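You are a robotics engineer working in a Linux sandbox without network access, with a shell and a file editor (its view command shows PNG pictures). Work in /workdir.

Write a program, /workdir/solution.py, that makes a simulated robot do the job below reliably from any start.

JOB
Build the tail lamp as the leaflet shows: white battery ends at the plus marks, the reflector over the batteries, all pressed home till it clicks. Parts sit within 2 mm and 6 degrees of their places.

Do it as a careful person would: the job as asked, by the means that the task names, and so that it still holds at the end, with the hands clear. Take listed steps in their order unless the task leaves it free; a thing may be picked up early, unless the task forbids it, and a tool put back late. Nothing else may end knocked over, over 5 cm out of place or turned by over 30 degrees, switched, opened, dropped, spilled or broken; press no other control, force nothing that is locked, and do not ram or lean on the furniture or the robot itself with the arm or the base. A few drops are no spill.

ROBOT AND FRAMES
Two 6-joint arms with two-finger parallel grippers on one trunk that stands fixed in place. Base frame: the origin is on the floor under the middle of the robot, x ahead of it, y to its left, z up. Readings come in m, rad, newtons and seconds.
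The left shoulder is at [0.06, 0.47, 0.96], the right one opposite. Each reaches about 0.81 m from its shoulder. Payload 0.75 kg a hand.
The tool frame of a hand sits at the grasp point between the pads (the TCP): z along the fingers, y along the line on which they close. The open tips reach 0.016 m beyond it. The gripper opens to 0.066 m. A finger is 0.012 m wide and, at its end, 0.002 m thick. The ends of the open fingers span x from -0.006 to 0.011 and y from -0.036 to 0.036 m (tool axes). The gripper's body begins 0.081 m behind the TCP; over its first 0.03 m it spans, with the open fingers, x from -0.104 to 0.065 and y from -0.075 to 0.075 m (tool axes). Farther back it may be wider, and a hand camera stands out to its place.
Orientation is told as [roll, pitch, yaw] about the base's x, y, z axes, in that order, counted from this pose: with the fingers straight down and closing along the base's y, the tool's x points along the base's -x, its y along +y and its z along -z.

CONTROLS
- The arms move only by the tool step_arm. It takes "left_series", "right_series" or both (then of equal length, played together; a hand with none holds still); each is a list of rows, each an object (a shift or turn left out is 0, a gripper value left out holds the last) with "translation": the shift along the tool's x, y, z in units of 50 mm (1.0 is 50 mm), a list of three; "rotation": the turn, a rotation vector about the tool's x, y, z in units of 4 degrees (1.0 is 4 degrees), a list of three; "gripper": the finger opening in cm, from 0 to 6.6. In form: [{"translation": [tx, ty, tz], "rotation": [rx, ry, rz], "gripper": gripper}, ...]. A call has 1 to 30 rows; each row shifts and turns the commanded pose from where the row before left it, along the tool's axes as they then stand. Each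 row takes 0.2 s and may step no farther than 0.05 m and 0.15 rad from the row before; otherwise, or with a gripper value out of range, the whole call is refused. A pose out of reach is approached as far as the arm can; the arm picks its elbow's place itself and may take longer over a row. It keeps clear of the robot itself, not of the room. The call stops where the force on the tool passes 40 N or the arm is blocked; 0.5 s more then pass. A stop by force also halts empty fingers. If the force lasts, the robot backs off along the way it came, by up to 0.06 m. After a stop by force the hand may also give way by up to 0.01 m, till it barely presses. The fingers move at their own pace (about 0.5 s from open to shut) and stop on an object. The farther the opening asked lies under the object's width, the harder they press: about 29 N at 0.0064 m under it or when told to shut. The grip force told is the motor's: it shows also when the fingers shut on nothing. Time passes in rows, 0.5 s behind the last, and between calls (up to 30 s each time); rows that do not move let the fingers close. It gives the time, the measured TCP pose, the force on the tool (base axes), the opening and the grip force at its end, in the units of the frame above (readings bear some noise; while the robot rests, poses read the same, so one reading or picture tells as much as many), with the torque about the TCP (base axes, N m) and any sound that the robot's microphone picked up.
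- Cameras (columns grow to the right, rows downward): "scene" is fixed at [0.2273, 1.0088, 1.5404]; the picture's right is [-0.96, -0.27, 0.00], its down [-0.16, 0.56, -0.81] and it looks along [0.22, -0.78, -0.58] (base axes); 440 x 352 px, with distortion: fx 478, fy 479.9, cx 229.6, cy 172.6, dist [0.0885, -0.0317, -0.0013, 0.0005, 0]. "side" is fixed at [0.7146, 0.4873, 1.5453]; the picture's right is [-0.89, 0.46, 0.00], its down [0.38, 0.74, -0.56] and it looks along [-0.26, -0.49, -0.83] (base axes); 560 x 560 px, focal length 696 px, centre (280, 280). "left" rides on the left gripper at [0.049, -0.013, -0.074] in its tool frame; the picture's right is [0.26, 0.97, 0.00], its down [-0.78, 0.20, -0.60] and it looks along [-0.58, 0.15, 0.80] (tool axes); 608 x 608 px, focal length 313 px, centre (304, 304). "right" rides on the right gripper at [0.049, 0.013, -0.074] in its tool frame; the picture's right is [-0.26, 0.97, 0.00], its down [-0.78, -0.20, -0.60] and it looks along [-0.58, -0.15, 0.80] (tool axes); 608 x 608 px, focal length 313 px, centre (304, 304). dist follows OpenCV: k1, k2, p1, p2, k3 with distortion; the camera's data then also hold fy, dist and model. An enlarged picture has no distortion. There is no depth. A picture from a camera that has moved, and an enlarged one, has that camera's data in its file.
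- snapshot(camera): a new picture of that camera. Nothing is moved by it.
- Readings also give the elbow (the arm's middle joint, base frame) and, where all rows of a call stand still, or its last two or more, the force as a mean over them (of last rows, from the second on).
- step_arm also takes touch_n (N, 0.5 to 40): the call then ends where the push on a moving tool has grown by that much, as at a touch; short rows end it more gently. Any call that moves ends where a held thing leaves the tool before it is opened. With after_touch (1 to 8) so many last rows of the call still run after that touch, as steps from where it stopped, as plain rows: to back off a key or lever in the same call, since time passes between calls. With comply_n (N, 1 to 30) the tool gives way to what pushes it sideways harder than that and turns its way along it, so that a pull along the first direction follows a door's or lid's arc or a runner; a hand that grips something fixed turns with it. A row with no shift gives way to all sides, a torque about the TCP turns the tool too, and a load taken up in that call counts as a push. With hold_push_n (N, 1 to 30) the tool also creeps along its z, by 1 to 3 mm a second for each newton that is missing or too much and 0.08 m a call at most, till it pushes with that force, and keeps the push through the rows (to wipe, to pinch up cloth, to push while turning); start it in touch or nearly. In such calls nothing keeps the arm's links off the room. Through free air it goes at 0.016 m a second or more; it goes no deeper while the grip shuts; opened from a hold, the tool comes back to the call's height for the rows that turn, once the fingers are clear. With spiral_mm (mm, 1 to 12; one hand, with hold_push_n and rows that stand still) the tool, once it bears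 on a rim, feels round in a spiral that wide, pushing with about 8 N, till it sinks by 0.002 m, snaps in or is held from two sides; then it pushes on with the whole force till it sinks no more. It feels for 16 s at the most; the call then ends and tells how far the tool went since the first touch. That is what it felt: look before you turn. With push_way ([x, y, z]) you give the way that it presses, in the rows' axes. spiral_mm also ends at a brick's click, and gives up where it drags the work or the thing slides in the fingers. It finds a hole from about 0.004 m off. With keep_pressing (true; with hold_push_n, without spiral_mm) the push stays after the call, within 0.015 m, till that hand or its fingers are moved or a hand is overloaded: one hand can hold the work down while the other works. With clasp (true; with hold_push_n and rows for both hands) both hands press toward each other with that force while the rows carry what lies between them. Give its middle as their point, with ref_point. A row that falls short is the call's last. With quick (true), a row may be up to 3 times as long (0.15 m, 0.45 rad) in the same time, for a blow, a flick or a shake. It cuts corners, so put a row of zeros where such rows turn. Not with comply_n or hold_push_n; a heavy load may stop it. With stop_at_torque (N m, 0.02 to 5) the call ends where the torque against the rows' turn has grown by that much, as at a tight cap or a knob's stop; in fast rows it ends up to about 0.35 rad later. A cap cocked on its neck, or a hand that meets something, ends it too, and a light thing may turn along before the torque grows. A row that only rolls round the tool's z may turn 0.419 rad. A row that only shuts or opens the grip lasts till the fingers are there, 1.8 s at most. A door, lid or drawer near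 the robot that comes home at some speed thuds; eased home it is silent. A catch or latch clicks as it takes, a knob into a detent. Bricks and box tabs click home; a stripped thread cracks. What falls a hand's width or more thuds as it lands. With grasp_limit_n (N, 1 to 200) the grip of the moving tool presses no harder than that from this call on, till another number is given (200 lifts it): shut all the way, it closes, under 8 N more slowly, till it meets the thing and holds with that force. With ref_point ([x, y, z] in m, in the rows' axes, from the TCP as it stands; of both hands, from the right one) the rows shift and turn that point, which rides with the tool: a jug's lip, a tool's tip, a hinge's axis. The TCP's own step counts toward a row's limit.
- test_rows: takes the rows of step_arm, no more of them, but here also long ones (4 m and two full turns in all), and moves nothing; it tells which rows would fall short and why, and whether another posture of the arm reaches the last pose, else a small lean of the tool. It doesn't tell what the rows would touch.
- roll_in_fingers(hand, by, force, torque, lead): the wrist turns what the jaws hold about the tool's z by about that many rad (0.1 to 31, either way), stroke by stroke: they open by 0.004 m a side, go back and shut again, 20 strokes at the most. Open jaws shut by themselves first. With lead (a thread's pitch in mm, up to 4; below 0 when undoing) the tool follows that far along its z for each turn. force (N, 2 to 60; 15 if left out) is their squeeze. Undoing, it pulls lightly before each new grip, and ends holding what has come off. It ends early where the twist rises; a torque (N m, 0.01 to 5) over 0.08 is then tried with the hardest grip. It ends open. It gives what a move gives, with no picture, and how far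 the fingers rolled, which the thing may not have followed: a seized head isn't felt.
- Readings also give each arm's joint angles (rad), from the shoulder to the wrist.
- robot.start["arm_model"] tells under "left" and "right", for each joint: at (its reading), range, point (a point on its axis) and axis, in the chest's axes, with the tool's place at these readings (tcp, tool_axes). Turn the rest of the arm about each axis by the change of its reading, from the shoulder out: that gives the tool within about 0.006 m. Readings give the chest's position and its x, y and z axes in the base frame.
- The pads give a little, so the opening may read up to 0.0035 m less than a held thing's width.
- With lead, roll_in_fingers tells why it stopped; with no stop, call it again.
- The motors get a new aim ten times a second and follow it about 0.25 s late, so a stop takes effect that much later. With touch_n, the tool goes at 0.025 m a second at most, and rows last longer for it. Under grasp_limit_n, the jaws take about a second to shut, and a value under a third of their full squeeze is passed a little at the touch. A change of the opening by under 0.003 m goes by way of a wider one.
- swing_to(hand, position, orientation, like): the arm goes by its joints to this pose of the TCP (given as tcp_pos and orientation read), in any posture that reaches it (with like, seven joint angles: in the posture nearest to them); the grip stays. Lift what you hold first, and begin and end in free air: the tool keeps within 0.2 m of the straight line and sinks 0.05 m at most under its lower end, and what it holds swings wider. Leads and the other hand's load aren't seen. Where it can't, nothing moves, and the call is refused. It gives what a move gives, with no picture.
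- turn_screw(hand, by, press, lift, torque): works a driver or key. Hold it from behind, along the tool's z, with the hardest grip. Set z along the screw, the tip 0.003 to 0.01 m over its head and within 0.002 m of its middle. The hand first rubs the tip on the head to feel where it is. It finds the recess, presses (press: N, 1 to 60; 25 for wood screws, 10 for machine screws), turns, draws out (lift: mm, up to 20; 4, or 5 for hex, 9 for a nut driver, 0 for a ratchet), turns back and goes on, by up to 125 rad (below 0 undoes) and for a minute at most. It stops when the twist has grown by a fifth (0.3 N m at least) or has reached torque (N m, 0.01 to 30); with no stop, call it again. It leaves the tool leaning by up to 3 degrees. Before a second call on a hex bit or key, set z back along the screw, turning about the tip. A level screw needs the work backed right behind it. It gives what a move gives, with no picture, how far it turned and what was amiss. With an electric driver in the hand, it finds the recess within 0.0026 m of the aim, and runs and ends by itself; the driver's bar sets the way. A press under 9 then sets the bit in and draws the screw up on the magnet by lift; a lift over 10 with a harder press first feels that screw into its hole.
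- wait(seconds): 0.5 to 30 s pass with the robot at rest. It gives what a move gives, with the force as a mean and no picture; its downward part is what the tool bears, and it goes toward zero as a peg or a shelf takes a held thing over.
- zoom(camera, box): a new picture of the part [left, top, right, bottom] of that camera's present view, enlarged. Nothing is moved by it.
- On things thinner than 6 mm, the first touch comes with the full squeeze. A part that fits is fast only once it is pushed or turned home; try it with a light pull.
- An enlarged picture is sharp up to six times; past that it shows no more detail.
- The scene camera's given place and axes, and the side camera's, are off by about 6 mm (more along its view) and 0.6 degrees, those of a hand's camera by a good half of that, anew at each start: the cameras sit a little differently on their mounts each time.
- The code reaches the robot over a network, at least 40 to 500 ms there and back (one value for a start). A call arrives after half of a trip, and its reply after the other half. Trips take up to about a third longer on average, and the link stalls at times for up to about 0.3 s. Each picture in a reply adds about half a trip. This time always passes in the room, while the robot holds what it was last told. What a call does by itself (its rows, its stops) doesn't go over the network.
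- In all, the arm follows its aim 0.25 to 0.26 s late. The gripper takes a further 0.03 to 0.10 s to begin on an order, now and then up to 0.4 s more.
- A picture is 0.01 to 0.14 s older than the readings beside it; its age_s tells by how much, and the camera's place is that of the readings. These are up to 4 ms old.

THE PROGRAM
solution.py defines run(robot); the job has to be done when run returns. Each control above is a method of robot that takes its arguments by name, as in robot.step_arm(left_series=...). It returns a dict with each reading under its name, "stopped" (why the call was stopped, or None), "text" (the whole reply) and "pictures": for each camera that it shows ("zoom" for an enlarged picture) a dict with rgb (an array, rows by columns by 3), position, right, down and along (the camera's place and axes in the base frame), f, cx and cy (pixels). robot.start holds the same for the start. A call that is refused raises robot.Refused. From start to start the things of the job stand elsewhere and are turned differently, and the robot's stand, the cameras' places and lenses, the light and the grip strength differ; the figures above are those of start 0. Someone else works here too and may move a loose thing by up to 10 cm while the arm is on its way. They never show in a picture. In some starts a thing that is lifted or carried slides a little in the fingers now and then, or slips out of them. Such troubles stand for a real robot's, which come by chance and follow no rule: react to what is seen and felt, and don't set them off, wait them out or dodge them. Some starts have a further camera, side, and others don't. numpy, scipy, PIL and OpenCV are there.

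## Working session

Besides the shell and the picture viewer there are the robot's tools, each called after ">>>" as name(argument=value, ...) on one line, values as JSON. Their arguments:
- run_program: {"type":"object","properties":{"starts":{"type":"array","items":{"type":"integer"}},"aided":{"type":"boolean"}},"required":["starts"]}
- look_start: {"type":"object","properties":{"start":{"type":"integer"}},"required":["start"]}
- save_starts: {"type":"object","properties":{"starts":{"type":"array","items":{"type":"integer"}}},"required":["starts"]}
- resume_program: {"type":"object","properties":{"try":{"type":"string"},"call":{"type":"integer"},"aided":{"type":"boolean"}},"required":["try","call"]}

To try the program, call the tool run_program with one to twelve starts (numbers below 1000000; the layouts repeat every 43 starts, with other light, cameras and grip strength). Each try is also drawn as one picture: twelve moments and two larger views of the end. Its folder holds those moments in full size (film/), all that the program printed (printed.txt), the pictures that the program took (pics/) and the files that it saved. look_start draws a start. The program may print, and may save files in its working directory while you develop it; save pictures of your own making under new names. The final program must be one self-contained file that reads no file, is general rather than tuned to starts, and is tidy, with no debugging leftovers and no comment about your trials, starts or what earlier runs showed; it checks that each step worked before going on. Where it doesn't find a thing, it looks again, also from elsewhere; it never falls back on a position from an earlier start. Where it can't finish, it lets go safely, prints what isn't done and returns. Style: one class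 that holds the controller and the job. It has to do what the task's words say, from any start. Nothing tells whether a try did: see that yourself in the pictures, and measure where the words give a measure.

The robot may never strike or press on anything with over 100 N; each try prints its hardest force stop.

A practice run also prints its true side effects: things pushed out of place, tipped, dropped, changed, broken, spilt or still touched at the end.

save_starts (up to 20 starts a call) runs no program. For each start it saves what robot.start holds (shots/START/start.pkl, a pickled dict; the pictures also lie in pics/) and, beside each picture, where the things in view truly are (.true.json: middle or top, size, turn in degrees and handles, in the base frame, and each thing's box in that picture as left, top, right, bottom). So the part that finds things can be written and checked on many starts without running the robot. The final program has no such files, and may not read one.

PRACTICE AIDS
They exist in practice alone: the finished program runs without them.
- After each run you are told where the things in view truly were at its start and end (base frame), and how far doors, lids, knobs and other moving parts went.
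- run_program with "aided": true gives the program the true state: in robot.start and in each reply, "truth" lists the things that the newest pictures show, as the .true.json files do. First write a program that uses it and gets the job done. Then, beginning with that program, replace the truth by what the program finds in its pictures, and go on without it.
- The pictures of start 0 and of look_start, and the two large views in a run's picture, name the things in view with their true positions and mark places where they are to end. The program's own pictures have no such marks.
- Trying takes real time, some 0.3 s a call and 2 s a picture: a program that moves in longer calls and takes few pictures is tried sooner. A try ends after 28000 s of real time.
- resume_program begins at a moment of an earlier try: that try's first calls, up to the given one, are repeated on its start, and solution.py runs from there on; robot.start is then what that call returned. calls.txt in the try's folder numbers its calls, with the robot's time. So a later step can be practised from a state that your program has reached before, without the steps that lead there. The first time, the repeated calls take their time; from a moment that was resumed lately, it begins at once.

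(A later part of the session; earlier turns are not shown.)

```bash
cd /workdir; sed -n 330,834p src/job.py | head -c 29000
```

```text
        clear = clear_of(view, covers)
        for level in self.levels(part)[:2 if lenient else 1]:
            for likeness, place in likely_places(view, camera, clear, part.kind, self.table + level, *WORK_AREA, 3):
                taken = any(other.pose is not None and apart(other.pose, place) < 12 * MM
                            for other in self.parts if other.name in (part.name, "lens"))
                if likeness < part.kind.likeness - 0.1 * lenient or taken or self.is_seated(part, place):
                    continue
                guess = inv(camera) @ place
                close = self.picture(arm, carry(guess, corners(part.kind, 8)))
                fit = self.fit_either_end(close, part, guess, doubt(6, 10, 4, 6), covers, 5)
                if fit.score > part.kind.sharpness and fit.count > 60:
                    found.append(SimpleNamespace(arm=arm, q=arm.q, fit=fit, pose=camera @ fit.T, level=level,
                                                 worth=fit.score + likeness))
        return found

    def is_seated(self, part, place):
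        """Whether a place is that of a like part that already sits in the lamp."""
        return self.lamp.pose is not None and any(apart(self.lamp.pose @ s.seat, place) < 9 * MM and s.name == part.name
                                                  for s in STEPS[:len(STEPS) - len(self.steps)])

    def survey(self):
        """Look over the table for every part whose place is unknown, from other lookouts too if need be."""
        for attempt, lookouts in enumerate(LOOKOUTS * 2):
            missing = [part for part in self.parts if part.pose is None]
            if not missing:
                return
            found, looks = {part.name: [] for part in missing}, []
            for index, x, y, lean in lookouts:
                arm, lookout = self.arms[index], pinch(x, y, 1040 - 40 * (attempt // 2), np.pi, lean * DEG)
                if read_joints(arm, lookout) is None:
                    continue
                self.make_room(arm)
                self.travel(arm, lookout, WIDE_OPEN)
                view = self.picture(arm)
                if len(arm.eye_fits) < 3:
                    self.find_fingertips(arm, view)
                looks.append((view, arm, arm.q, self.covers(arm)))
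                for name, part in {part.name: part for part in missing}.items():
                    found[name] += self.candidates(arm, view, part, lenient=attempt > 0 or len(self.ground) > 0)
            for part in missing:
                self.identify(part, found[part.name])
            self.calibrate()
            for part in missing:
                self.map_round(part)
            if len(missing) == len(STEPS) + 1 and len(self.ground):
                self.widen_ground([(view, true_tool(arm, q)[0] @ arm.eye, covers) for view, arm, q, covers in looks])
        missing = [part.name for part in self.parts if part.pose is None]
        if missing:
            raise LookupError(f"not found: {', '.join(missing)}")

    def identify(self, part, found):
        """Take the best of the candidates for a part, with those that show the same thing."""
        def same(a, b):
            turn = turn_between(a.pose, b.pose)
            turn = min(turn, np.pi - turn) if part.kind.turnable else turn
            return apart(a.pose, b.pose) < (20 if a.arm is b.arm else 60) * MM and turn < 15 * DEG

        if not found:
            return
        best = max(found, key=lambda a: a.worth + 0.04 * min(sum(same(a, b) for b in found), 3))
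        part.pose, part.spot = best.pose, None
        alike = [best] + [other for other in found if same(best, other) and other is not best]
        found[:] = [other for other in found if not same(best, other)]
        for other in alike:
            if turn_between(other.pose, best.pose) > np.pi / 2:
                flip = np.kron(np.eye(2), np.diag([-1, -1, 1]))
                other.fit.T, other.fit.weight = other.fit.T @ pose(yaw=np.pi), flip @ other.fit.weight @ flip
            self.record(other.arm, other.q, part, other.fit)
        if not len(self.ground):
            part.spot.height = best.level

    def map_round(self, part):
        """Note the board under a part, and that there is table under both and toward the robot."""
        if part.pose is None:
            return
        things = [(part.pose, part.kind.half)]
        if part.name in ("battery", "circuit board") and part.spot.height > 12 * MM:
            _, middle, half = BOARDS[part.name]
            things.append((pose(*part.pose[:3, 3], yaw_of(part.pose)) @ shift(*middle), np.array(half, float)))
            self.boards[part.name] = (*things[-1], self.table + 10 * MM)
        for T, half in things:
            self.ground = np.vstack([self.ground, carry(T, np.c_[outline(*half), np.zeros(4)] * MM)[:, :2]])
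        near, right, left = self.ground[:, 0].min(), self.ground[:, 1].min(), self.ground[:, 1].max()
        self.ground = np.vstack([self.ground, [near, right], [near, left]])

    def widen_ground(self, looks):
        """Extend the known ground to the left as far as the views show bare table."""
        near, left = self.ground[:, 0].min(), self.ground[:, 1].max()
        xs, ys = near + np.arange(5, 215, 4) * MM, left + np.arange(20, 180, 4) * MM
        clean = bare_table(looks, np.stack(np.meshgrid(xs, ys, [self.table]), -1)[:, :, 0]).all(1)
        end = ys[np.argmin(np.r_[clean[:-1], False])] - 35 * MM
        if end > left:
            self.ground = np.vstack([self.ground, [near, end], [xs[-1] - 35 * MM, end]])

    def measure_held(self, arm, view=None):
        """Measure how the held part lies in the fingers. A slide counts only if the part is as plain as at first."""
        part, covers = arm.held, self.covers(arm, False)
        guess = inv(arm.eye) @ part.grip
        view = view or self.picture(arm, carry(guess, corners(part.kind, 5)))
        first = part.plainness is None
        plain = part.kind.sharpness + 0.08 if first else 0.85 * part.plainness
        fit = best_fit(view, part.kind.form, guess, doubt(1.5, 1.2, 2, 1) if first else doubt(0.25, 0.25, 0.4, 0.2), covers, 1 + 4 * first)
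        if fit.score < plain:
            across = np.abs(part.grasp.tool[:3, 1])
            slid = best_fit(view, part.kind.form, guess, np.r_[(4 - 3 * across) * MM, (1.5 + 7 * across) * DEG], covers, 16)
            if slid.score > (fit.score if first else max(plain, 1.25 * fit.score)):
                fit = slid
        if fit.score < 0.75 * part.kind.sharpness:
            raise RuntimeError(f"the {part.name} can't be made out in the fingers")
        if first:
            part.plainness = fit.score
        if first or fit.score > plain:
            part.grip = arm.eye @ fit.T

    def compare(self, arm, far=False):
        """Measure the held part and the lamp in one picture. Through the lens, the mirror block marks the lamp."""
        part, lamp, camera = arm.held, self.lamp, self.camera(arm)
        guess = inv(camera) @ lamp.pose
        view = self.picture(arm, np.vstack([carry(inv(arm.eye) @ part.grip, corners(part.kind)),
                                            carry(guess, corners(lamp.kind))]))
        red_on_red = part.name == "reflector" and (inv(lamp.pose) @ self.tool(arm) @ part.grip)[2, 3] < (lamp.kind.top + 7) * MM
        if not red_on_red:
            self.measure_held(arm, view)
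        form, covers, good = lamp.kind.form, self.covers(arm), 0.33
        if part.name == "lens":
            form, good = self.landmark, 0.28
            covers = self.covers(arm, False) + moved(part.kind.form, inv(arm.eye) @ part.grip).solids[1:]
        fit = best_fit(view, form, guess, doubt(2.5, 1.2, 0.6, 1.2) if far else doubt(1.2, 0.6, 0.3, 0.6), covers, 3)
        if fit.score < good:
            fit = max(fit, best_fit(view, form, guess, doubt(6, 1.2, 0.6, 4), covers, 24), key=merit)
        if fit.score < 0.75 * good or fit.count < 30:
            lamp.pose = lamp.spot = None
            raise RuntimeError("the lamp is not where it was")
        lamp.pose, lamp.spot = camera @ fit.T, None

    # ------------------------------------------------------------ planning

    def obstacles(self, part):
        others = [(other.pose, other.kind.half, other.pose[2, 3] + other.kind.top * MM)
                  for other in self.parts if other is not part]
        return others + list(self.boards.values())

    def handling(self, part):
        """The places where a part lies or may be put, and for each arm and grasp the cost of holding it there."""
        obstacles, grasps = self.obstacles(part), GRASPS[part.name]
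        own = [part.pose, part.pose @ pose(yaw=np.pi)] if part.kind.turnable else [part.pose]
        places = np.concatenate([own, free_places(part.name, self.ground, obstacles, self.table)])
        costs = holding_costs(self.arms, grasps, places)
        below = [thing for thing in obstacles if clearance(part.pose[:3, 3], [thing]) > 0]
        costs[:, :len(own)] += np.tile([[crowding(g, place, below) for place in own] for g in grasps], (2, 1))
        for row, (arm, g) in enumerate((arm, g) for arm in self.arms for g in grasps):
            costs[row] += 0.5 * sum(a is arm and b is g for a, b in self.failed_grasps)
            if part is self.lamp and not g.fits and len(self.steps) < len(STEPS) - 2:
                costs[row] = np.inf
        return places, costs, len(own)

    def choice(self, part, row):
        grasps = GRASPS[part.name]
        return self.arms[row // len(grasps)], grasps[row % len(grasps)]

    def fetching(self, part):
        """For each arm and grasp, the cost of getting a part so into the hand, and the first move toward that."""
        places, costs, own = self.handling(part)
        start = costs[:, :own].argmin(1)
        direct = costs[:, :own].min(1)
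        firsts = [(row, places[start[row]], None) for row in range(len(costs))]
        if len(places) == own:
            return direct, firsts
        carried = direct[:, None] + costs[:, own:] + MOVE_COSTS[part.name]
        carrier = carried.argmin(0)
        relayed = carried.min(0) + costs[:, own:]
        for row, stop in enumerate(relayed.argmin(1)):
            if relayed[row, stop] < direct[row]:
                firsts[row] = (carrier[stop], places[start[carrier[stop]]], places[own + stop])
        return np.minimum(direct, relayed.min(1)), firsts

    def next_move(self):
        """The first move of the cheapest way through the steps that are left: the part, the arm, the grasp,
        the part's pose as it is to be taken, and the place to put it (None for its seat)."""
        places, carrying, _ = self.handling(self.lamp)
        value = np.zeros(len(places))
        for step, part in zip(self.steps[::-1], self.parts[:0:-1]):
            fetch, firsts = self.fetching(part)
            grasps = GRASPS[part.name]
            fitting = holding_costs(self.arms, grasps, places @ step.seat, step.care) + fetch[:, None]
            fitting[~np.tile([g.fits for g in grasps], 2)] = np.inf
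            value = value + np.minimum(fitting.min(0), 200 if step is not self.steps[0] else np.inf)
            row, taken, target = firsts[fitting[:, 0].argmin()]
            move = (part, *self.choice(part, row), taken, target)
            for _ in range(2):
                onward = carrying + value
                moving = carrying + onward.min(1)[:, None] + MOVE_COSTS["base"]
                if moving[:, 0].min() < value[0]:
                    row = moving[:, 0].argmin()
                    move = (self.lamp, *self.choice(self.lamp, row), places[0], places[onward[row].argmin()])
                value = np.minimum(value, moving.min(0))
        return move if np.isfinite(value[0]) else None

    def remoteness(self, part):
        return holding_costs(self.arms, GRASPS[part.name], part.pose[None]).min()

    def best_pull(self, part):
        """The arm, the closed fingers' pose on a part and the place to slide it to, where a grasp reaches it better."""
        obstacles = self.obstacles(part)
        pulls = [grasp(0, part.kind.top, yaw, lean, 0) for yaw in range(0, 360, 30) for lean in (0, 16, 28, 38, 46)]
        ways = np.array([(r * np.cos(a), r * np.sin(a), 0) for r in (30, 45, 60, 80, 100) for a in np.arange(24) * 15 * DEG]) * MM
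        ends, halfway = (np.array([pose(*share * way) @ part.pose for way in ways]) for share in (1, 0.5))
        free = has_room(part.name, ends, self.ground, obstacles, (6, 12)) & has_room(part.name, halfway, self.ground, obstacles, (2, 2))
        costs = holding_costs(self.arms, pulls, np.concatenate([[part.pose], ends]))
        remote = holding_costs(self.arms, GRASPS[part.name], ends).min(0)
        costs = (costs[:, :1] + costs[:, 1:] + np.tile([crowding(g, part.pose, obstacles) for g in pulls], 2)[:, None]
                 + 3 * remote + 10 * np.linalg.norm(ways, axis=1))
        costs[:, ~free | (remote > self.remoteness(part) - 0.3)] = np.inf
        row, column = np.unravel_index(costs.argmin(), costs.shape)
        if not np.isfinite(costs[row, column]):
            return None
        return self.arms[row // len(pulls)], pulls[row % len(pulls)], ends[column]

    # ------------------------------------------------------------ handling

    def look_at(self, arm, part, tool_in_part):
        """Look at a part from above a pose of the tool. Returns whether it lay where it was thought to."""
        expected = part.pose
        lack = part.kind.top * MM + 45 * MM - carry(tool_in_part, TIP)[2]
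        self.make_room(arm)
        for more in (0, 50 * MM):
            self.travel(arm, lifted(expected @ tool_in_part, lack + more), WIDE_OPEN)
            if self.sight(arm, part, far=True):
                return apart(part.pose, expected) < 20 * MM and turn_between(part.pose, expected) < 12 * DEG
        part.pose = part.spot = None
        raise RuntimeError(f"the {part.name} is not where it was")

    def touch_down(self, arm, goal, point, depth):
        """Lower a point of the tool past a goal, by some depth at most, till something bears it there."""
        for below in np.arange(2.5 * MM, depth, 3 * MM):
            self.glide(arm, lifted(goal, -below) @ inv(point), speed=3 * MM, touching=True)
            if 2 * MM - below < (self.tool(arm) @ point - goal)[2, 3] < 1.5 * MM:
                return

    def reach_round(self, arm, part, held):
        """Lower the open fingers beside a part, but not as far as the base under it. Returns whether they got there."""
        goal, point = part.pose @ held.point, inv(held.tool) @ held.point
        if self.is_on_lamp(part):
            goal = lifted(goal, max((self.lamp.pose - part.pose)[2, 3] + 6.2 * MM - held.low, 0))
        elif part.spot.height + held.low < 2 * MM:
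            self.touch_down(arm, lifted(goal, -held.low), point, 9 * MM)
            self.relax(arm)
            return self.is_at(arm, lifted(goal, -held.low), point, doubt(5, 2.5, 4, 4))
        self.glide(arm, lifted(goal, 0.5 * MM) @ inv(point), speed=4 * MM, touching=True)
        short = (self.tool(arm) @ point - goal)[2, 3]
        if short > 3.5 * MM:
            self.glide(arm, lifted(goal, -min(short - 2 * MM, 5 * MM)) @ inv(point), speed=4 * MM, touching=True)
        return (self.is_at(arm, goal, point, doubt(5, 4.5, 4, 4))
                and self.home_in(arm, goal, point, doubt(2.8, DEPTH_PLAY.get(part.name, 1), 2.5, 2.5), 8))

    def pick(self, arm, part, held):
        """Take a part up with a grasp and measure it in the fingers."""
        point = inv(held.tool) @ held.point
        hover = part.kind.top * MM - held.point[2, 3] + 7 * MM

        def above(height):
            return lifted(part.pose @ held.point, height)

        self.glide(arm, above(hover) @ inv(point))
        self.home_in(arm, above(hover), point, doubt(2, 3, 1.5, 1.5))
        if not self.sight(arm, part, far=False):
            raise RuntimeError(f"the {part.name} can't be made out from close by")
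        if held.width + 14 * MM < WIDE_OPEN:
            self.grip(arm, held.width + 14 * MM)
        self.home_in(arm, above(hover), point, doubt(1, 3, 1.2, 1))
        if not self.reach_round(arm, part, held):
            raise RuntimeError(f"the fingers didn't get round the {part.name}")
        slid = twist(held.tool @ inv(self.tool(arm)) @ part.pose)
        across = np.abs(held.tool[:3, 1]) > 0.7
        part.grip = inv(held.tool) @ untwist(slid * np.r_[~across, across])
        self.grip(arm, 0)
        if abs(arm.width - held.width + MM) > 3 * MM or arm.width < 0.5 * MM:
            part.spot = None
            raise RuntimeError(f"the fingers didn't close on the {part.name}")
        arm.held, part.home, part.grasp, part.spot, part.plainness = part, part.pose, held, None, None
        self.rise(arm, 25 * MM)
        self.measure_held(arm)

    def draw_nearer(self, arm, part, pull, end):
        """Slide a part over the table with the closed fingertips pressed on its top."""
        way, point = end[:3, 3] - part.pose[:3, 3], inv(pull.tool) @ pull.point
        start = part.pose @ pull.point
        self.glide(arm, lifted(start, 8 * MM) @ inv(point), 0)
        self.home_in(arm, lifted(start, 8 * MM), point, doubt(1.5, 3, 3, 3), 4)
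        self.touch_down(arm, start, point, 17 * MM)
        start = lifted(start, (self.tool(arm) @ point - start)[2, 3] - 12 * MM)
        path = [self.joints(arm, pose(*share * way) @ start @ inv(point)) for share in np.linspace(0, 1, 5)]
        self.follow(arm, path, speed=6 * MM, touching=True)
        part.pose, part.spot = pose(*way) @ part.pose, None
        self.relax(arm)
        self.rise(arm, 25 * MM)
        self.look_at(arm, part, pull.tool)

    def is_on_lamp(self, part):
        return part is not self.lamp and clearance(part.pose[:3, 3], [(self.lamp.pose, self.lamp.kind.half, 0)]) < 0

    def let_go(self, arm, room):
        """Open the fingers by some room and lift them off."""
        part = arm.held
        self.relax(arm)
        part.pose, arm.held = self.tool(arm) @ part.grip, None
        self.grip(arm, part.grasp.width + room)
        self.rise(arm, 22 * MM)
        self.follow(arm, [self.raised(arm, arm.q, 25 * MM)], WIDE_OPEN)

    def put_down(self, arm, place):
        part = arm.held
        self.travel(arm, lifted(place, 14 * MM) @ inv(part.grip))
        self.measure_held(arm)
        self.home_in(arm, lifted(place, 7 * MM), part.grip, doubt(1.5, 2.5, 1.5, 2), 6)
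        self.touch_down(arm, place, part.grip, 9 * MM)
        self.let_go(arm, 10 * MM)
        part.pose = pose(*part.pose[:2, 3], place[2, 3], yaw_of(part.pose))
        if not self.sight(arm, part, far=True):
            part.pose = None

    def lower_into_seat(self, arm, step, seat):
        """One try at bringing the held part down past what guides it. Returns its shift (mm) from the seat.

        The shoulder alone lowers it, along an arc from which it can't stray. A part that goes round the wall
        hooks that with its farthest corner first and draws the lamp into line."""
        part, lamp = arm.held, self.lamp
        arc = self.miss_of(arm, lamp.pose @ seat, part.grip)[1][:, LIFT]
        arc /= arc[2]
        lead, meeting = np.sign(arc[:2]) * (step.dip > 0), step.entry + step.dip
        pitch, roll = step.dip / (2 * part.kind.half) * lead * [1, -1]

        def on_arc(height, aside=0.4 * step.dip + 0.4):
            way = arc[:2] * (height - meeting) + aside * lead
            return lamp.pose @ seat @ shift(*way, height) @ pose(pitch=pitch, roll=roll)

        def within(across, up, turns):
            box = np.diag(np.r_[across * MM, across * MM, 0, turns])
            box[:, 2] = arc * up * MM
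            return box

        def place_now():
            return -self.miss_of(arm, lamp.pose @ seat, part.grip)[0][:3] / MM

        def sink(height):
            turn = (height - place_now()[2]) * MM / true_tool(arm, arm.q)[1][2, LIFT]
            self.follow(arm, [arm.q + turn * np.eye(6)[LIFT]], speed=1.5 * MM, touching=True)

        def settle(x=0.0, y=0.0):
            goal = lamp.pose @ seat @ shift(x, y)
            self.follow(arm, [self.joints(arm, goal @ inv(part.grip))], speed=1.5 * MM, touching=True)

        hover, loose = meeting + 3.5, np.ones(3)
        turns = np.minimum(np.r_[0.45 / part.kind.half[::-1], 0.7 * step.play / part.kind.half.max()], 1.2 * DEG)
        self.glide(arm, on_arc(hover + 1) @ inv(part.grip), speed=4 * MM)
        for _ in range(5):
            self.home_in(arm, on_arc(hover), part.grip, within(step.play, 2.2, turns))
            self.compare(arm)
            if self.is_at(arm, on_arc(hover), part.grip, 1.3 * within(step.play, 2.2, turns)):
                break
        if step.dip:
            hook = step.entry + 0.3 * step.dip
            self.home_in(arm, on_arc(hook), part.grip, within(50, 0.25 * step.dip, loose), 7, [LIFT])
            self.nudge(arm, on_arc(place_now()[2], -1.4), part.grip, doubt(1, 9, 9, 9), [SWING, NOD])
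            sink(step.dip - 1.5)
            settle(*place_now()[:2] - 1.2 * lead - step.dip * arc[:2])
            lamp.pose = lamp.pose @ shift(*place_now()[:2])
        else:
            sink(step.entry - 4)
            if 3 < place_now()[2] < step.entry - 1.5:
                settle()
        self.compare(arm, far=True)
        return place_now()

    def press_home(self, arm, step):
        """Press harder and harder till the part clicks; one that has no catch must be seen to be down."""
        for force in (6, 12, 19) if step.clicks else (10,):
            if self.seated is None:
                self.bear_down(arm, force, arm.held.grip)
        self.relax(arm)
        return (self.seated if step.clicks else self.seat_seen(arm, arm.held, step, step.entry - 1.2)) is not None

    def fit_in(self, arm, step):
        """Bring the held part to its seat and press it home. Later tries aim off along the line of sight."""
        part, lamp = arm.held, self.lamp

        def high():
            return lamp.pose @ step.seat @ shift(z=step.entry + step.dip + 14)

        self.travel(arm, high() @ inv(part.grip))
        sightline = unit((inv(part.grip) @ arm.eye)[:2, 3])
        for off in (0, 0, 1.5, -1.5, 0, 3, -3):
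            self.compare(arm, far=True)
            self.home_in(arm, high(), part.grip, doubt(2.5, 14, 2, 2), 4)
            x, y, height = self.lower_into_seat(arm, step, step.seat @ shift(*off * step.play * sightline))
            inside = height < max(step.entry - 1.8, 3) and max(abs(x), abs(y)) < 1.8
            if (inside or self.seated is not None) and self.press_home(arm, step):
                break
            self.rise(arm, (step.entry + step.dip + 12 - min(height, step.entry)) * MM)
        else:
            raise RuntimeError(f"the {part.name} didn't go home")
        self.let_go(arm, 1.5 * MM if part.name == "circuit board" else 6 * MM)
        if not step.clicks:
            self.seated = self.seat_seen(arm, part, step, 3.5)
        if self.seated is None:
            raise RuntimeError(f"the {part.name} is not seen down in its place")

    def seat_seen(self, arm, part, step, height):
        """A part's pose in the lamp, if it is seen in its place with no corner above a height (mm); else None."""
        lamp, camera, covers, form = self.lamp, self.camera(arm), self.covers(arm, False), part.kind.form
        guess = inv(camera) @ lamp.pose
        view = self.picture(arm, carry(guess, corners(lamp.kind, 8)))
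        body = best_fit(view, lamp.kind.form, guess, doubt(3.5, 1.5, 0.8, 2), covers + moved(form, guess @ step.seat).solids, 8)
        covers, seat = covers + moved(lamp.kind.form, body.T).solids, body.T @ step.seat
        fit = max((best_fit(view, form, seat @ shift(z=z), doubt(1, 1.5, 2, 1), covers, 4)
                   for z in np.linspace(0, step.entry, 3)), key=merit)
        if fit.score < part.kind.sharpness or body.score < 0.28:
            return None
        lamp.pose, lamp.spot, part.pose, part.spot, part.grip = camera @ body.T, None, camera @ fit.T, None, arm.eye @ fit.T
        off = np.abs(carry(inv(seat) @ fit.T, corners(part.kind)) - corners(part.kind)).max(0)
        if np.any(off > np.array([2.5, 2.5, height]) * MM):
            return None
        return inv(body.T) @ best_fit(view, form, seat, doubt(0.7, 0.15, 0.2, 1.2), covers).T

    # ------------------------------------------------------------ the job

    def advance(self):
        """Make one move: fit the next part, or bring it or the lamp to a better place first."""
        self.survey()
        move, step = self.next_move(), self.steps[0]
        far = self.parts[1] if move else max(self.parts[:2], key=self.remoteness)
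        pull = self.best_pull(far) if not move or self.remoteness(far) > 2 else None
        if pull:
            if self.look_at(pull[0], far, pull[1].tool):
                self.draw_nearer(pull[0], far, *pull[1:])
            return
        if not move:
            raise LookupError(f"there is no way to bring the {step.name} and the lamp together")
        part, arm, held, taken, target = move
        if turn_between(taken, part.pose) > np.pi / 2:
            part.pose, part.spot = taken, None
        self.failed_grasps.append((arm, held))
        if (target is not None or self.look_at(arm, self.lamp, step.seat @ held.tool)) and self.look_at(arm, part, held.tool):
            if part is not self.lamp and not step.clicks and apart(part.pose, self.lamp.pose @ step.seat) < 5 * MM:
                self.seated = self.seat_seen(arm, part, step, 3.5)
                if self.seated is not None:
                    return
            self.pick(arm, part, held)
            if target is None:
                self.fit_in(arm, step)
            else:
                self.put_down(arm, target)
        self.failed_grasps.pop()

    def free_hand(self, arm):
        """Put back what a hand holds, unless it has clicked home, and lift the hand off."""
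        if arm.held and self.seated is None:
            self.attempt(self.put_down, arm, arm.held.home)
        if arm.held:
            self.let_go(arm, 10 * MM)
        elif not arm.parked:
            self.relax(arm)
            self.grip(arm, max(arm.width + 8 * MM, 30 * MM))
            self.rise(arm, 30 * MM)

    def attempt(self, action, *arguments):
        """Do something that may go wrong. Returns whether it went well."""
        try:
            action(*arguments)
            return True
        except (RuntimeError, ValueError, self.robot.Refused) as trouble:
            print(f"Trouble: {trouble}.")
            return False

    def do_step(self):
        """Work on the next step till it is done."""
        part, troubles = self.parts[1], 0
        self.failed_grasps, self.seated = [], None
        for _ in range(18):
            if not self.attempt(self.advance):
                troubles += 1
                for arm in self.arms:
                    self.attempt(self.free_hand, arm)
            if self.seated is not None or troubles > 9:
                break
        if self.seated is None:
            raise LookupError(f"the {part.name} could not be fitted")
        self.lamp.kind = with_part(self.lamp.kind, part.name, self.seated)
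        if part.name == "mirror block":
            self.landmark = moved(part.kind.form, self.seated)
        del self.steps[0], self.parts[1]

    def build(self):
        try:
            while self.steps:
                self.do_step()
        except LookupError as trouble:
            print(f"Giving up: {trouble}.")
        for arm in self.arms:
            self.attempt(self.park, arm)
        print(f"Not done: {', '.join(step.name for step in self.steps)}." if self.steps else "The lamp is built.")


def run(robot):
    LampBuilder(robot).build()
```

```bash
cd /workdir; cat exp/log.py; cat exp/common.py | head -100; ls runs | tail -20; cat sm.py
```

```text
import pickle,time,traceback
np.set_printoptions(precision=1,suppress=True,linewidth=200)
SC=np.array([MM]*3+[DEG]*3)
NAMES={'lamp base':'base','red lens':'lens','white seal':'seal','circuit board':'circuit board','red reflector':'reflector','mirror block':'mirror block','green battery':'battery'}
D=SimpleNamespace(n=0,fits=[],clock=0,truth={},pic=0,save=True,limit=750)
def draw(view,items,gam=0.65):
    im=np.ascontiguousarray((255*(view.rgb[...,::-1]/255.)**gam).astype('uint8'))
    cols=[(0,255,0),(255,0,255),(255,255,0),(0,255,255),(255,0,0)]
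    for k,it in enumerate(items):
        rows,_=visible_edges(view,it[0],it[1],it[2])
        for u in project(view,carry(it[1],rows[:,:3])):
            cv2.circle(im,(int(u[0]*16),int(u[1]*16)),9,cols[k%5],-1,cv2.LINE_AA,4)
    return im
class Counted:
    def __init__(s,robot): s.r=robot; s.start=robot.start; s.Refused=robot.Refused
    def __getattr__(s,k):
        f=getattr(s.r,k)
        def g(**a):
            D.n+=1
            if D.n>D.limit: raise SystemError('call limit')
            r=f(**a); D.clock=r.get('clock',D.clock); D.reply=r
            if r.get('truth'): D.truth=r['truth']
            if r.get('heard') or r.get('stopped'): print('      [call',D.n,'heard',r.get('heard'),'stopped',r.get('stopped'),']')
            return r
        return g
_best_fit=best_fit
def best_fit(view,form,guess,spread,covers=(),tries=1):
    f=_best_fit(view,form,guess,spread,covers,tries); D.fits.append((view,form,f,covers,guess)); return f
def P(T): return 'None' if T is None else '(%.0f %.0f %.1f %.0f°)'%(*(T[:3,3]*1000),yaw_of(T)/DEG)
def fits_text(tag,save=True):
    out=' '.join('%.2f/%d%s'%(f.score,f.count,twist(inv(g)@f.T)/SC) for v,form,f,c,g in D.fits)
    if D.fits and save and D.save:
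        v=D.fits[-1][0]; best={}
        for vv,form,f,c,g in D.fits:
            if vv is v and (id(form) not in best or merit(f)>merit(best[id(form)][0])): best[id(form)]=(f,form,c)
        cv2.imwrite(f'd{D.n:04d}_{tag}.jpg'.replace(' ','_'),draw(v,[(form,f.T,c) for f,form,c in best.values()]),[1,80])
    D.fits.clear(); return out
def hook(name,before=None,after=None):
    old=getattr(LampBuilder,name)
    def new(self,*a,**k):
        if before: before(self,*a,**k)
        r='raised'
        try:
            r=old(self,*a,**k); return r
        finally:
            if after: after(self,r,*a,**k)
    setattr(LampBuilder,name,new)
def say(*a): print(f'{D.n:4d}',*a)
def gtext(g): return 'x%.0f yaw%.0f lean%.0f heel%.0f w%.0f'%(g.point[0,3]/MM,yaw_of(g.tool)/DEG,np.degrees(np.arcsin(-g.tool[2,0])),np.degrees(np.arcsin(g.tool[2,1])),g.width/MM)
hook('find_fingertips',after=lambda b,r,arm,v:say(' eye',arm.name,fits_text('eye',False)))
hook('candidates',after=lambda b,r,arm,v,part,lenient:(lambda t:D.fits.clear() or (t and say('  cand',part.name,t,'|',' '.join('%s%.2f'%(P(c.pose),c.worth) for c in r))))(' '.join('%.2f/%d'%(x[2].score,x[2].count) for x in D.fits)))
hook('survey',before=lambda b:setattr(D,'missing',[p for p in b.parts if p.pose is None]),after=lambda b,r:D.missing and say('SURVEY',' '.join(p.name+P(p.pose) for p in D.missing),'table %.1f'%(b.table/MM),'clock',D.clock))
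hook('next_move',after=lambda b,r:r!='raised' and r and say('MOVE',r[0].name,r[1].name,gtext(r[2]),'from',P(r[3]),'to',P(r[4]),'clock',D.clock))
hook('sight',after=lambda b,r,arm,part,far:say('  sight',part.name,'far' if far else 'near',r,fits_text('sight_'+part.name),P(part.pose)))
def _mh(b,r,arm,view=None):
    if view is None: say('  held',fits_text('held'),'width %.1f'%(arm.width/MM))
hook('measure_held',after=_mh)
def _cmp(b,r,arm,far=False):
    rel=twist(inv(b.lamp.pose@b.steps[0].seat)@b.tool(arm)@arm.held.grip)/SC if arm.held and b.lamp.pose is not None else None
    say('  cmp',fits_text('cmp'),'REL',rel)
hook('compare',after=_cmp)
def _home(b,r,arm,goal,point,tol,tries=10,joints=None):
    if D.n>D.n0: say('   home',r,D.n-D.n0,b.miss_of(arm,goal,point)[0]/SC,'q3 %.2f'%arm.q[2])
hook('home_in',before=lambda b,*a:setattr(D,'n0',D.n),after=_home)
hook('grip',after=lambda b,r,arm,o:say('   grip %.1f -> %.1f'%(o/MM,arm.width/MM)))
def _bd(b,r,arm,force,point):
    say('   bear',force,'z %.1f'%((b.tool(arm)@point)[2,3]/MM),np.array(D.reply[arm.name+'_force']))
hook('bear_down',after=_bd)
hook('lower_into_seat',after=lambda b,r,*a:say('  lowered',r))
hook('put_down',before=lambda b,arm,place:say(' put_down',P(place)))
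hook('seat_seen',after=lambda b,r,arm,part,step,h:say('  seat_seen',fits_text('seating'),'OFF',r if r is None or isinstance(r,str) else twist(inv(step.seat)@r)/SC))
hook('fit_in',after=lambda b,r,*a:say(' FIT_IN',r,'seated',b.seated is not None,'clock',D.clock))
hook('draw_nearer',before=lambda b,arm,part,pull,end:say('PULL',part.name,arm.name,gtext(pull),P(part.pose),P(end)))
def _rel(b,arm):
    return twist(inv(b.lamp.pose@b.steps[0].seat)@b.tool(arm)@arm.held.grip)/SC if arm.held and b.lamp.pose is not None and b.steps else None
def _fo(b,r,arm,path,opening=None,speed=25*MM,touching=False):
    if arm.held and b.steps and touching and speed<=3*MM and b.lamp.pose is not None and abs(_rel(b,arm)[0])<15: say('      rel',_rel(b,arm),'F',np.array(D.reply[arm.name+'_force']),'want',(path[-1]-D.q0)*1e3,'got',(arm.q-D.q0)*1e3)
    elif not arm.held and touching: say('      tip',carry(b.tool(arm),TIP)/MM,'F',np.array(D.reply[arm.name+'_force']))
hook('follow',before=lambda b,arm,*a,**k:setattr(D,'q0',arm.q.copy()),after=_fo)
hook('widen_ground',after=lambda b,r,l:say('GROUND',b.ground.min(0)/MM,b.ground.max(0)/MM))
def run(robot):
    b=LampBuilder(Counted(robot))
    try: b.build()
    except Exception: print(traceback.format_exc())
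    say('END clock',D.clock)
import pickle,time,json
np.set_printoptions(precision=2,suppress=True,linewidth=200)
SC=np.array([MM]*3+[DEG]*3)
class OutOfReach(Exception): pass
NAMES={'lamp base':'base','red lens':'lens','white seal':'seal','circuit board':'circuit board','red reflector':'reflector','mirror block':'mirror block','green battery':'battery'}
def draw(view,items,gam=0.65):
    im=np.ascontiguousarray((255*(view.rgb[...,::-1]/255.)**gam).astype('uint8'))
    cols=[(0,255,0),(255,0,255),(255,255,0),(0,255,255),(255,0,0)]
    for k,it in enumerate(items):
        rows,_=visible_edges(view,it[0],it[1],it[2] if len(it)>2 else ())
        for u in project(view,carry(it[1],rows[:,:3])):
            cv2.circle(im,(int(u[0]*16),int(u[1]*16)),10,cols[k%5],-1,cv2.LINE_AA,4)
    return im
_n=[0]
def show(tag,view,items):
    _n[0]+=1; cv2.imwrite(f'd{_n[0]:03d}_{tag}.jpg'.replace(' ','_'),draw(view,items))
def truth_parts(start):
    out=[]
    for t in start['truth']:
        if t['name'] in NAMES:
            n=NAMES[t['name']]; z=.757 if n=='battery' else t['foot_top_z'][0]
            sl=np.array([1,1,.3*MM,.2*DEG,.2*DEG,1.]) if n!='battery' else np.array([1,1,1*MM,.2*DEG,6*DEG,1.])
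            out.append(SimpleNamespace(name=n,kind=KINDS[n],spot=SimpleNamespace(pose=pose(*t['centre'][:2],z,t['yaw']*DEG),height=z-.74,slack=sl)))
    return out
def sight(b,arm,part,spread,tries=1,tag=None):
    G=inv(b.camera(arm))@part.spot.pose; v=b.picture(arm,carry(G,corners(part.kind)*1.2)); cov=b.finger_covers(arm)
    f=best_fit(v,part.kind.form,G,spread,cov,tries)
    if tag: show(tag,v,[(part.kind.form,f.T,cov)])
    return f,twist(inv(G)@f.T)/SC
def say(b,tag):
    return
    if r.get('heard') or r['stopped']: print('    >>>',tag,r.get('heard'),r['stopped'])
def calibrate(b,arm,base):
    for k,(z,yaw,lean) in enumerate([(110,0,10),(110,180,10),(70,0,20),(70,180,20),(70,90,20),(70,-90,20)]):
        try: b.travel(arm,base.spot.pose@pinch(0,0,z,yaw*DEG+np.pi,lean*DEG))
        except OutOfReach: continue
        n=sum(s.arm is arm for s in b.sightings)
        f,d=sight(b,arm,base,doubt(12,8,3,4) if n<1 else doubt(4,3,1,2),16 if n<1 else 5); print('cal',round(f.score,2),f.count,d); b.record(arm,base,f)
def park(b,arm): b.travel(arm,pinch(250,400*(1-2*arm.index),950,np.pi))
def pick(b,arm,part,x,z,yaw,lean,width):
    G=pinch(x,0,z,yaw,lean); pt=inv(G)@shift(x,0,z); at=lambda h:part.spot.pose@shift(x,0,z+h); top=part.kind.top-z
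    b.travel(arm,at(top+40)@inv(pt),.066)
    f,d=sight(b,arm,part,doubt(4,2,1,2),8,'see_'+part.name); b.record(arm,part,f); print(part.name,'far',round(f.score,2),f.count,d)
    b.glide(arm,at(top+7)@inv(pt)); b.home_in(arm,at(top+7),pt,doubt(1.5,3,1.5,1))
    f,d=sight(b,arm,part,doubt(1.5,1,.7,1),3); b.record(arm,part,f); print(part.name,'near',round(f.score,2),f.count,d)
    b.grip(arm,min(width+14,66)*MM)
    b.home_in(arm,at(top+7),pt,doubt(1,3,1.2,.8))
    b.glide(arm,at(.5)@inv(pt),speed=4*MM); m0=b.miss_of(arm,at(0),pt)[0]/SC
    ok=b.home_in(arm,at(0),pt,doubt(2.5,1.1,2,2),6); print('  down',m0,b.miss_of(arm,at(0),pt)[0]/SC,ok)
    part.grip=inv(b.tool(arm))@part.spot.pose
    b.grip(arm,0); say(b,'shut'); print('  width',arm.width,b.reply[arm.name+'_grasp_force'])
    cur=inv(G)@np.eye(4); g=twist(inv(cur)@part.grip); g[[1,3,5]]=0; part.grip=cur@untwist(g)
    b.glide(arm,lifted(b.tool(arm),.03))
    G=inv(arm.eye)@part.grip; v=b.picture(arm,carry(G,corners(part.kind))); cov=b.finger_covers(arm)
    f=best_fit(v,part.kind.form,G,doubt(1.5,1,2,1),cov,5); show('held_'+part.name,v,[(part.kind.form,f.T,cov)]); print('  held',round(f.score,2),f.count,twist(inv(G)@f.T)/SC,arm.width)
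    part.grip=arm.eye@f.T
def both(b,arm,part,base,form,tag=None,sp=1):
    Gh=inv(arm.eye)@part.grip; Gb=inv(b.camera(arm))@base.spot.pose; cov=b.finger_covers(arm)
    v=b.picture(arm,np.vstack([carry(Gh,corners(part.kind)),carry(Gb,corners(base.kind))]))
    fh=best_fit(v,part.kind.form,Gh,doubt(.7,.7,1,.5),cov,2); cb=cov+moved(part.kind.form,fh.T).solids
    fb=best_fit(v,form,Gb,doubt(sp,sp*.7,.4*sp,.5*sp),cb,3)
    if tag: show(tag,v,[(part.kind.form,fh.T,cov),(form,fb.T,cb)])
    part.grip=arm.eye@fh.T; base.spot.pose=b.camera(arm)@fb.T
    return 'held %.2f %d %s base %.2f %d %s'%(fh.score,fh.count,twist(inv(Gh)@fh.T)/SC,fb.score,fb.count,twist(inv(Gb)@fb.T)/SC)
class Counted:
    def __init__(s,robot): s.r=robot; s.n=0; s.start=robot.start; s.Refused=robot.Refused
    def __getattr__(s,k):
        f=getattr(s.r,k)
        def g(**a):
            s.n+=1; r=f(**a)
            if r.get('heard') or r.get('stopped'): print('   [call',s.n,'heard',r.get('heard'),'stopped',r.get('stopped'),']')
            return r
        return g
def checkpoint(b,tag,extra):
    d={k:v for k,v in b.__dict__.items() if k not in('robot','reply')}
    pickle.dump((d,extra),open(f'ck_{tag}.pkl','wb')); print('#### checkpoint',tag,'call',b.robot.n)
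def restore(robot,path):
    d,extra=pickle.load(open(path,'rb')); b=LampBuilder.__new__(LampBuilder); b.__dict__.update(d); b.robot=Counted(robot); b.reply=robot.start
    return b,extra
def refit(v,form,G,spread,cov,good=.36):
    f=best_fit(v,form,G,spread,cov,3)
    if f.score<good: f=max(f,best_fit(v,form,G,doubt(7,2,1,4),cov,24),key=merit); print('      (wide search)',round(f.score,2))
    return f
def both(b,arm,part,base,form,tag=None,sp=1):
    Gh=inv(arm.eye)@part.grip; Gb=inv(b.camera(arm))@base.spot.pose; cov=b.finger_covers(arm)
    v=b.picture(arm,np.vstack([carry(Gh,corners(part.kind)),carry(Gb,corners(base.kind))]))
    fh=best_fit(v,part.kind.form,Gh,doubt(.7,.7,1,.5),cov,2); cb=cov+moved(part.kind.form,fh.T).solids
    fb=refit(v,form,Gb,doubt(sp,sp*.7,.4*sp,.5*sp),cb)
    if tag: show(tag,v,[(part.kind.form,fh.T,cov),(form,fb.T,cb)])
    part.grip=arm.eye@fh.T; base.spot.pose=b.camera(arm)@fb.T
    return 'held %.2f %d %s base %.2f %d %s'%(fh.score,fh.count,twist(inv(Gh)@fh.T)/SC,fb.score,fb.count,twist(inv(Gb)@fb.T)/SC)
017_start7
017_start8
017_start9
018_start16
019_start16
019_start2
020_start11
020_start12
020_start2
020_start4
021_start0
021_start1
021_start11
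021_start5
022_start10
022_start3
022_start6
022_start7
022_start8
022_start9
import sys,re
for f in sys.argv[1:]:
    print('==',f)
    for l in open(f'runs/{f}/printed.txt'):
        if re.search(r'MOVE|Trouble|FIT_IN|lowered|PULL|SURVEY|END|Giving|built|Not done|seat_seen|put_down|Error|While|stopped [^N]|Traceback',l):
            l=re.sub(r'from \(.*?\) ','',l); l=re.sub(r'seat_seen.*OFF','seat_seen OFF',l); l=l.replace(' heel0','').replace('to None ','')
            print(l.strip()[:150])
```

View /workdir/start0/pics/000_side.png

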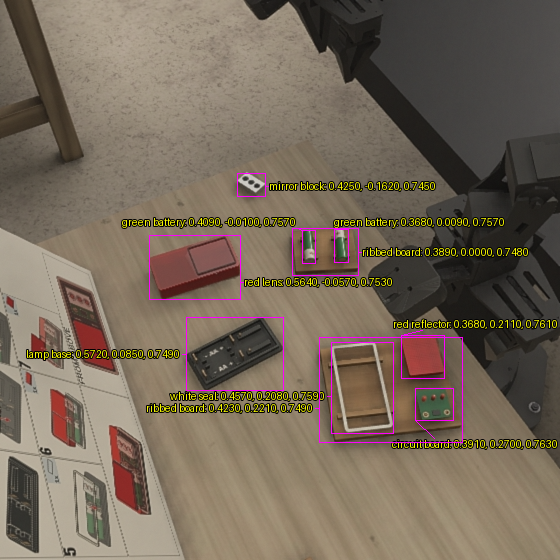

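```bash
cd /workdir; python3 sm.py 022_start6 022_start7 022_start8 022_start10 | grep -v SURVEY | cut -c1-120
```

```text
== 022_start6
46 MOVE base left x30 yaw0 lean32 w58 to (370 40 736.0 80°) clock 98.5
61  put_down (370 40 736.0 80°)
70 MOVE battery right x0 yaw180 lean8 w14 clock 168.2
96   lowered [-0.6 -0.2  5. ]
103  FIT_IN None seated True clock 248.7
103 MOVE battery right x0 yaw0 lean-8 w14 clock 248.7
133   lowered [-0.3  0.2  4.8]
140  FIT_IN None seated True clock 334.3
140 MOVE base left x0 yaw0 lean-0 w58 to (385 40 738.8 -140°) clock 334.3
153  put_down (385 40 738.8 -140°)
163 MOVE circuit board left x0 yaw-90 lean-0 w38 clock 392.4
189   lowered [-0.1 -0.4  1.5]
195  FIT_IN None seated True clock 467.9
195 MOVE mirror block left x0 yaw-90 lean-0 w22 clock 467.9
216   lowered [0.7 1.  1.4]
219   seat_seen OFF [ 0.2 -0.3  0.1 -0.  -0.   0.9]
224   seat_seen OFF [ 0.3 -0.4  0.1  0.   0.   0.8]
224  FIT_IN None seated True clock 528.7
224 MOVE seal left x0 yaw180 lean-0 w58 clock 528.7
255   lowered [0.3 1.1 6.7]
274   lowered [ 2.2 -0.2  3.7]
284   lowered [1.4 0.2 4.4]
296   lowered [-1.8  1.2  6.9]
313   lowered [-0.4  1.7  6.7]
323   lowered [1.8 3.3 6.8]
350   lowered [ 2.9  3.6 10.3]
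351  FIT_IN raised seated False clock 858.7
Trouble: the seal didn't go home.
351  put_down (567 267 758.1 -57°)
364 MOVE seal left x0 yaw0 lean-0 w58 clock 883.7
388   lowered [0.2 0.  3. ]
391   seat_seen OFF [ 0.4 -0.1 -0.   0.  -0.   0. ]
396   seat_seen OFF [ 0.  -0.3  0.4 -0.2  0.1 -0. ]
396  FIT_IN None seated True clock 962.0
396 MOVE lens right x18 yaw0 lean16 w58 clock 962.0
428   lowered [-5.7 -7.   6.9]
444   lowered [ 0.2 -4.6  4.3]
462   lowered [-6.5 -1.5  3.9]
474   lowered [ 1.9 -0.5  1.4]
493   lowered [ 0.9 -0.3  1.3]
499  FIT_IN None seated True clock 1221.3
499 MOVE reflector left x0 yaw-90 lean-0 w52 clock 1221.3
531   lowered [ 0.4 -0.6  1.2]
537  FIT_IN None seated True clock 1301.2
The lamp is built.
538 END clock 1306.2
== 022_start7
58 MOVE base left x-30 yaw180 lean24 w58 to (371 1 739.7 -100°) clock 114.2
73  put_down (371 1 739.7 -100°)
83 MOVE battery right x0 yaw180 lean-8 w14 clock 189.9
111   lowered [-0.6 -0.1  4.4]
117  FIT_IN None seated True clock 274.5
117 MOVE battery right x0 yaw0 lean8 w14 clock 274.5
141   lowered [-0.7  0.5  4.8]
147  FIT_IN None seated True clock 340.7
147 MOVE circuit board left x0 yaw180 lean8 w38 clock 340.7
173   lowered [-0.3 -0.4  1.2]
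179  FIT_IN None seated True clock 416.6
179 MOVE mirror block right x0 yaw-90 lean-0 w22 clock 416.6
208   lowered [-0.2  0.1  0.7]
211   seat_seen OFF [ 0.1  0.3  0.1 -0.  -0.   0.4]
216   seat_seen OFF [-0.   0.5  0.1  0.  -0.   0.8]
216  FIT_IN None seated True clock 502.5
216 MOVE seal left x0 yaw180 lean-0 w58 clock 502.5
245   lowered [1.3 0.2 5.6]
255   lowered [-0.7 -0.   2. ]
258   seat_seen OFF [ 0.9 -0.6  0.4  0.2  0.2  0. ]
263   seat_seen OFF [-0.5 -0.3  0.2  0.1  0.1  0.1]
263  FIT_IN None seated True clock 619.2
263 MOVE lens right x0 yaw0 lean8 w58 clock 619.2
306   lowered [-1.  -1.6  4.3]
337   lowered [-2.  -0.5  4.1]
353   lowered [-5.5 -0.4  3.8]
378   lowered [-6.1  3.9  6.3]
396   lowered [0.5 0.2 1.3]
402  FIT_IN None seated True clock 986.0
402 MOVE reflector left x0 yaw-90 lean-0 w52 clock 986.0
427   lowered [ 0.1 -0.1  0.3]
432  FIT_IN None seated True clock 1053.6
The lamp is built.
433 END clock 1058.9
== 022_start8
54 MOVE base left x53 yaw90 lean16 w2 to (457 204 741.5 120°) clock 113.2
65  put_down (457 204 741.5 120°)
78 MOVE battery left x0 yaw0 lean16 w14 clock 186.0
103   lowered [ 0.2 -0.   5.4]
110  FIT_IN None seated True clock 264.5
110 MOVE battery left x0 yaw0 lean-8 w14 clock 264.5
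132   lowered [ 2.4  1.7 11.2]
141   lowered [-0.5  0.5  4.8]
147  FIT_IN None seated True clock 349.3
147 MOVE circuit board left x0 yaw90 lean-0 w38 clock 349.3
175   lowered [ 0.2 -0.   1.4]
181  FIT_IN None seated True clock 429.9
181 MOVE mirror block left x0 yaw180 lean32 w37 clock 429.9
207   lowered [1.3 0.2 7.9]
215   lowered [ 0.2 -0.4  0.1]
218   seat_seen OFF [ 0.  -0.4  0.   0.  -0.1  0.4]
223   seat_seen OFF [ 0.4 -0.5  0.1  0.  -0.1  0.2]
223  FIT_IN None seated True clock 531.7
223 MOVE seal left x0 yaw0 lean-0 w58 clock 531.7
246   lowered [0.1 0.7 2.8]
249   seat_seen OFF [ 0.2  0.5  0.3 -0.1 -0.  -0. ]
254   seat_seen OFF [ 0.2  0.6  0.3 -0.1  0.  -0. ]
254  FIT_IN None seated True clock 612.2
254 MOVE lens right x-18 yaw180 lean24 w58 to (457 -6 739.4 100°) clock 612.2
265  put_down (457 -6 739.4 100°)
276 MOVE lens left x18 yaw0 lean16 w58 clock 670.1
300   lowered [0.4 0.3 1.5]
306  FIT_IN None seated True clock 746.2
306 MOVE reflector left x0 yaw0 lean-0 w44 clock 746.2
329   lowered [0.5 0.1 1.3]
335  FIT_IN None seated True clock 806.3
The lamp is built.
336 END clock 810.7
== 022_start10
53 MOVE base left x0 yaw180 lean8 w58 to (395 57 738.3 -140°) clock 107.9
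64  put_down (395 57 738.3 -140°)
75 MOVE battery left x0 yaw0 lean32 w14 clock 165.2
102   lowered [0.4 0.2 5.2]
108  FIT_IN None seated True clock 247.8
108 MOVE battery left x0 yaw180 lean24 w14 clock 247.8
130   lowered [-0.9  0.2  4.4]
136  FIT_IN None seated True clock 309.7
136 MOVE circuit board left x0 yaw-90 lean-0 w38 clock 309.7
158   lowered [-0.3 -0.2  1.4]
164  FIT_IN None seated True clock 364.9
164 MOVE mirror block left x0 yaw-90 lean-0 w22 clock 364.9
195   lowered [-0.4 -0.1  0.9]
198   seat_seen OFF [-0.5 -0.3  0.1 -0.   0.  -0.1]
203   seat_seen OFF [-0.4 -0.3  0.1  0.1 -0.   0.1]
203  FIT_IN None seated True clock 439.1
203 MOVE seal left x0 yaw180 lean-0 w58 clock 439.1
232   lowered [ 0.2 -0.2  1. ]
235   seat_seen OFF [ 0.1 -0.3  0.5  0.1  0.1  0. ]
240   seat_seen OFF [ 0.2 -0.2  0.1  0.   0.   0.1]
240  FIT_IN None seated True clock 529.0
240 MOVE lens right x18 yaw0 lean24 w58 clock 529.0
271   lowered [-5.3 -0.2  5.4]
289   lowered [-6.8 -1.5  3.5]
306   lowered [-1.7 -2.6  4. ]
324   lowered [ 1.3 -0.1  1. ]
330  FIT_IN None seated True clock 745.0
330 MOVE reflector left x0 yaw-90 lean-0 w52 clock 745.0
368   lowered [ 0.1 -0.1  0.3]
373  FIT_IN None seated True clock 835.1
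The lamp is built.
374 END clock 839.9
```

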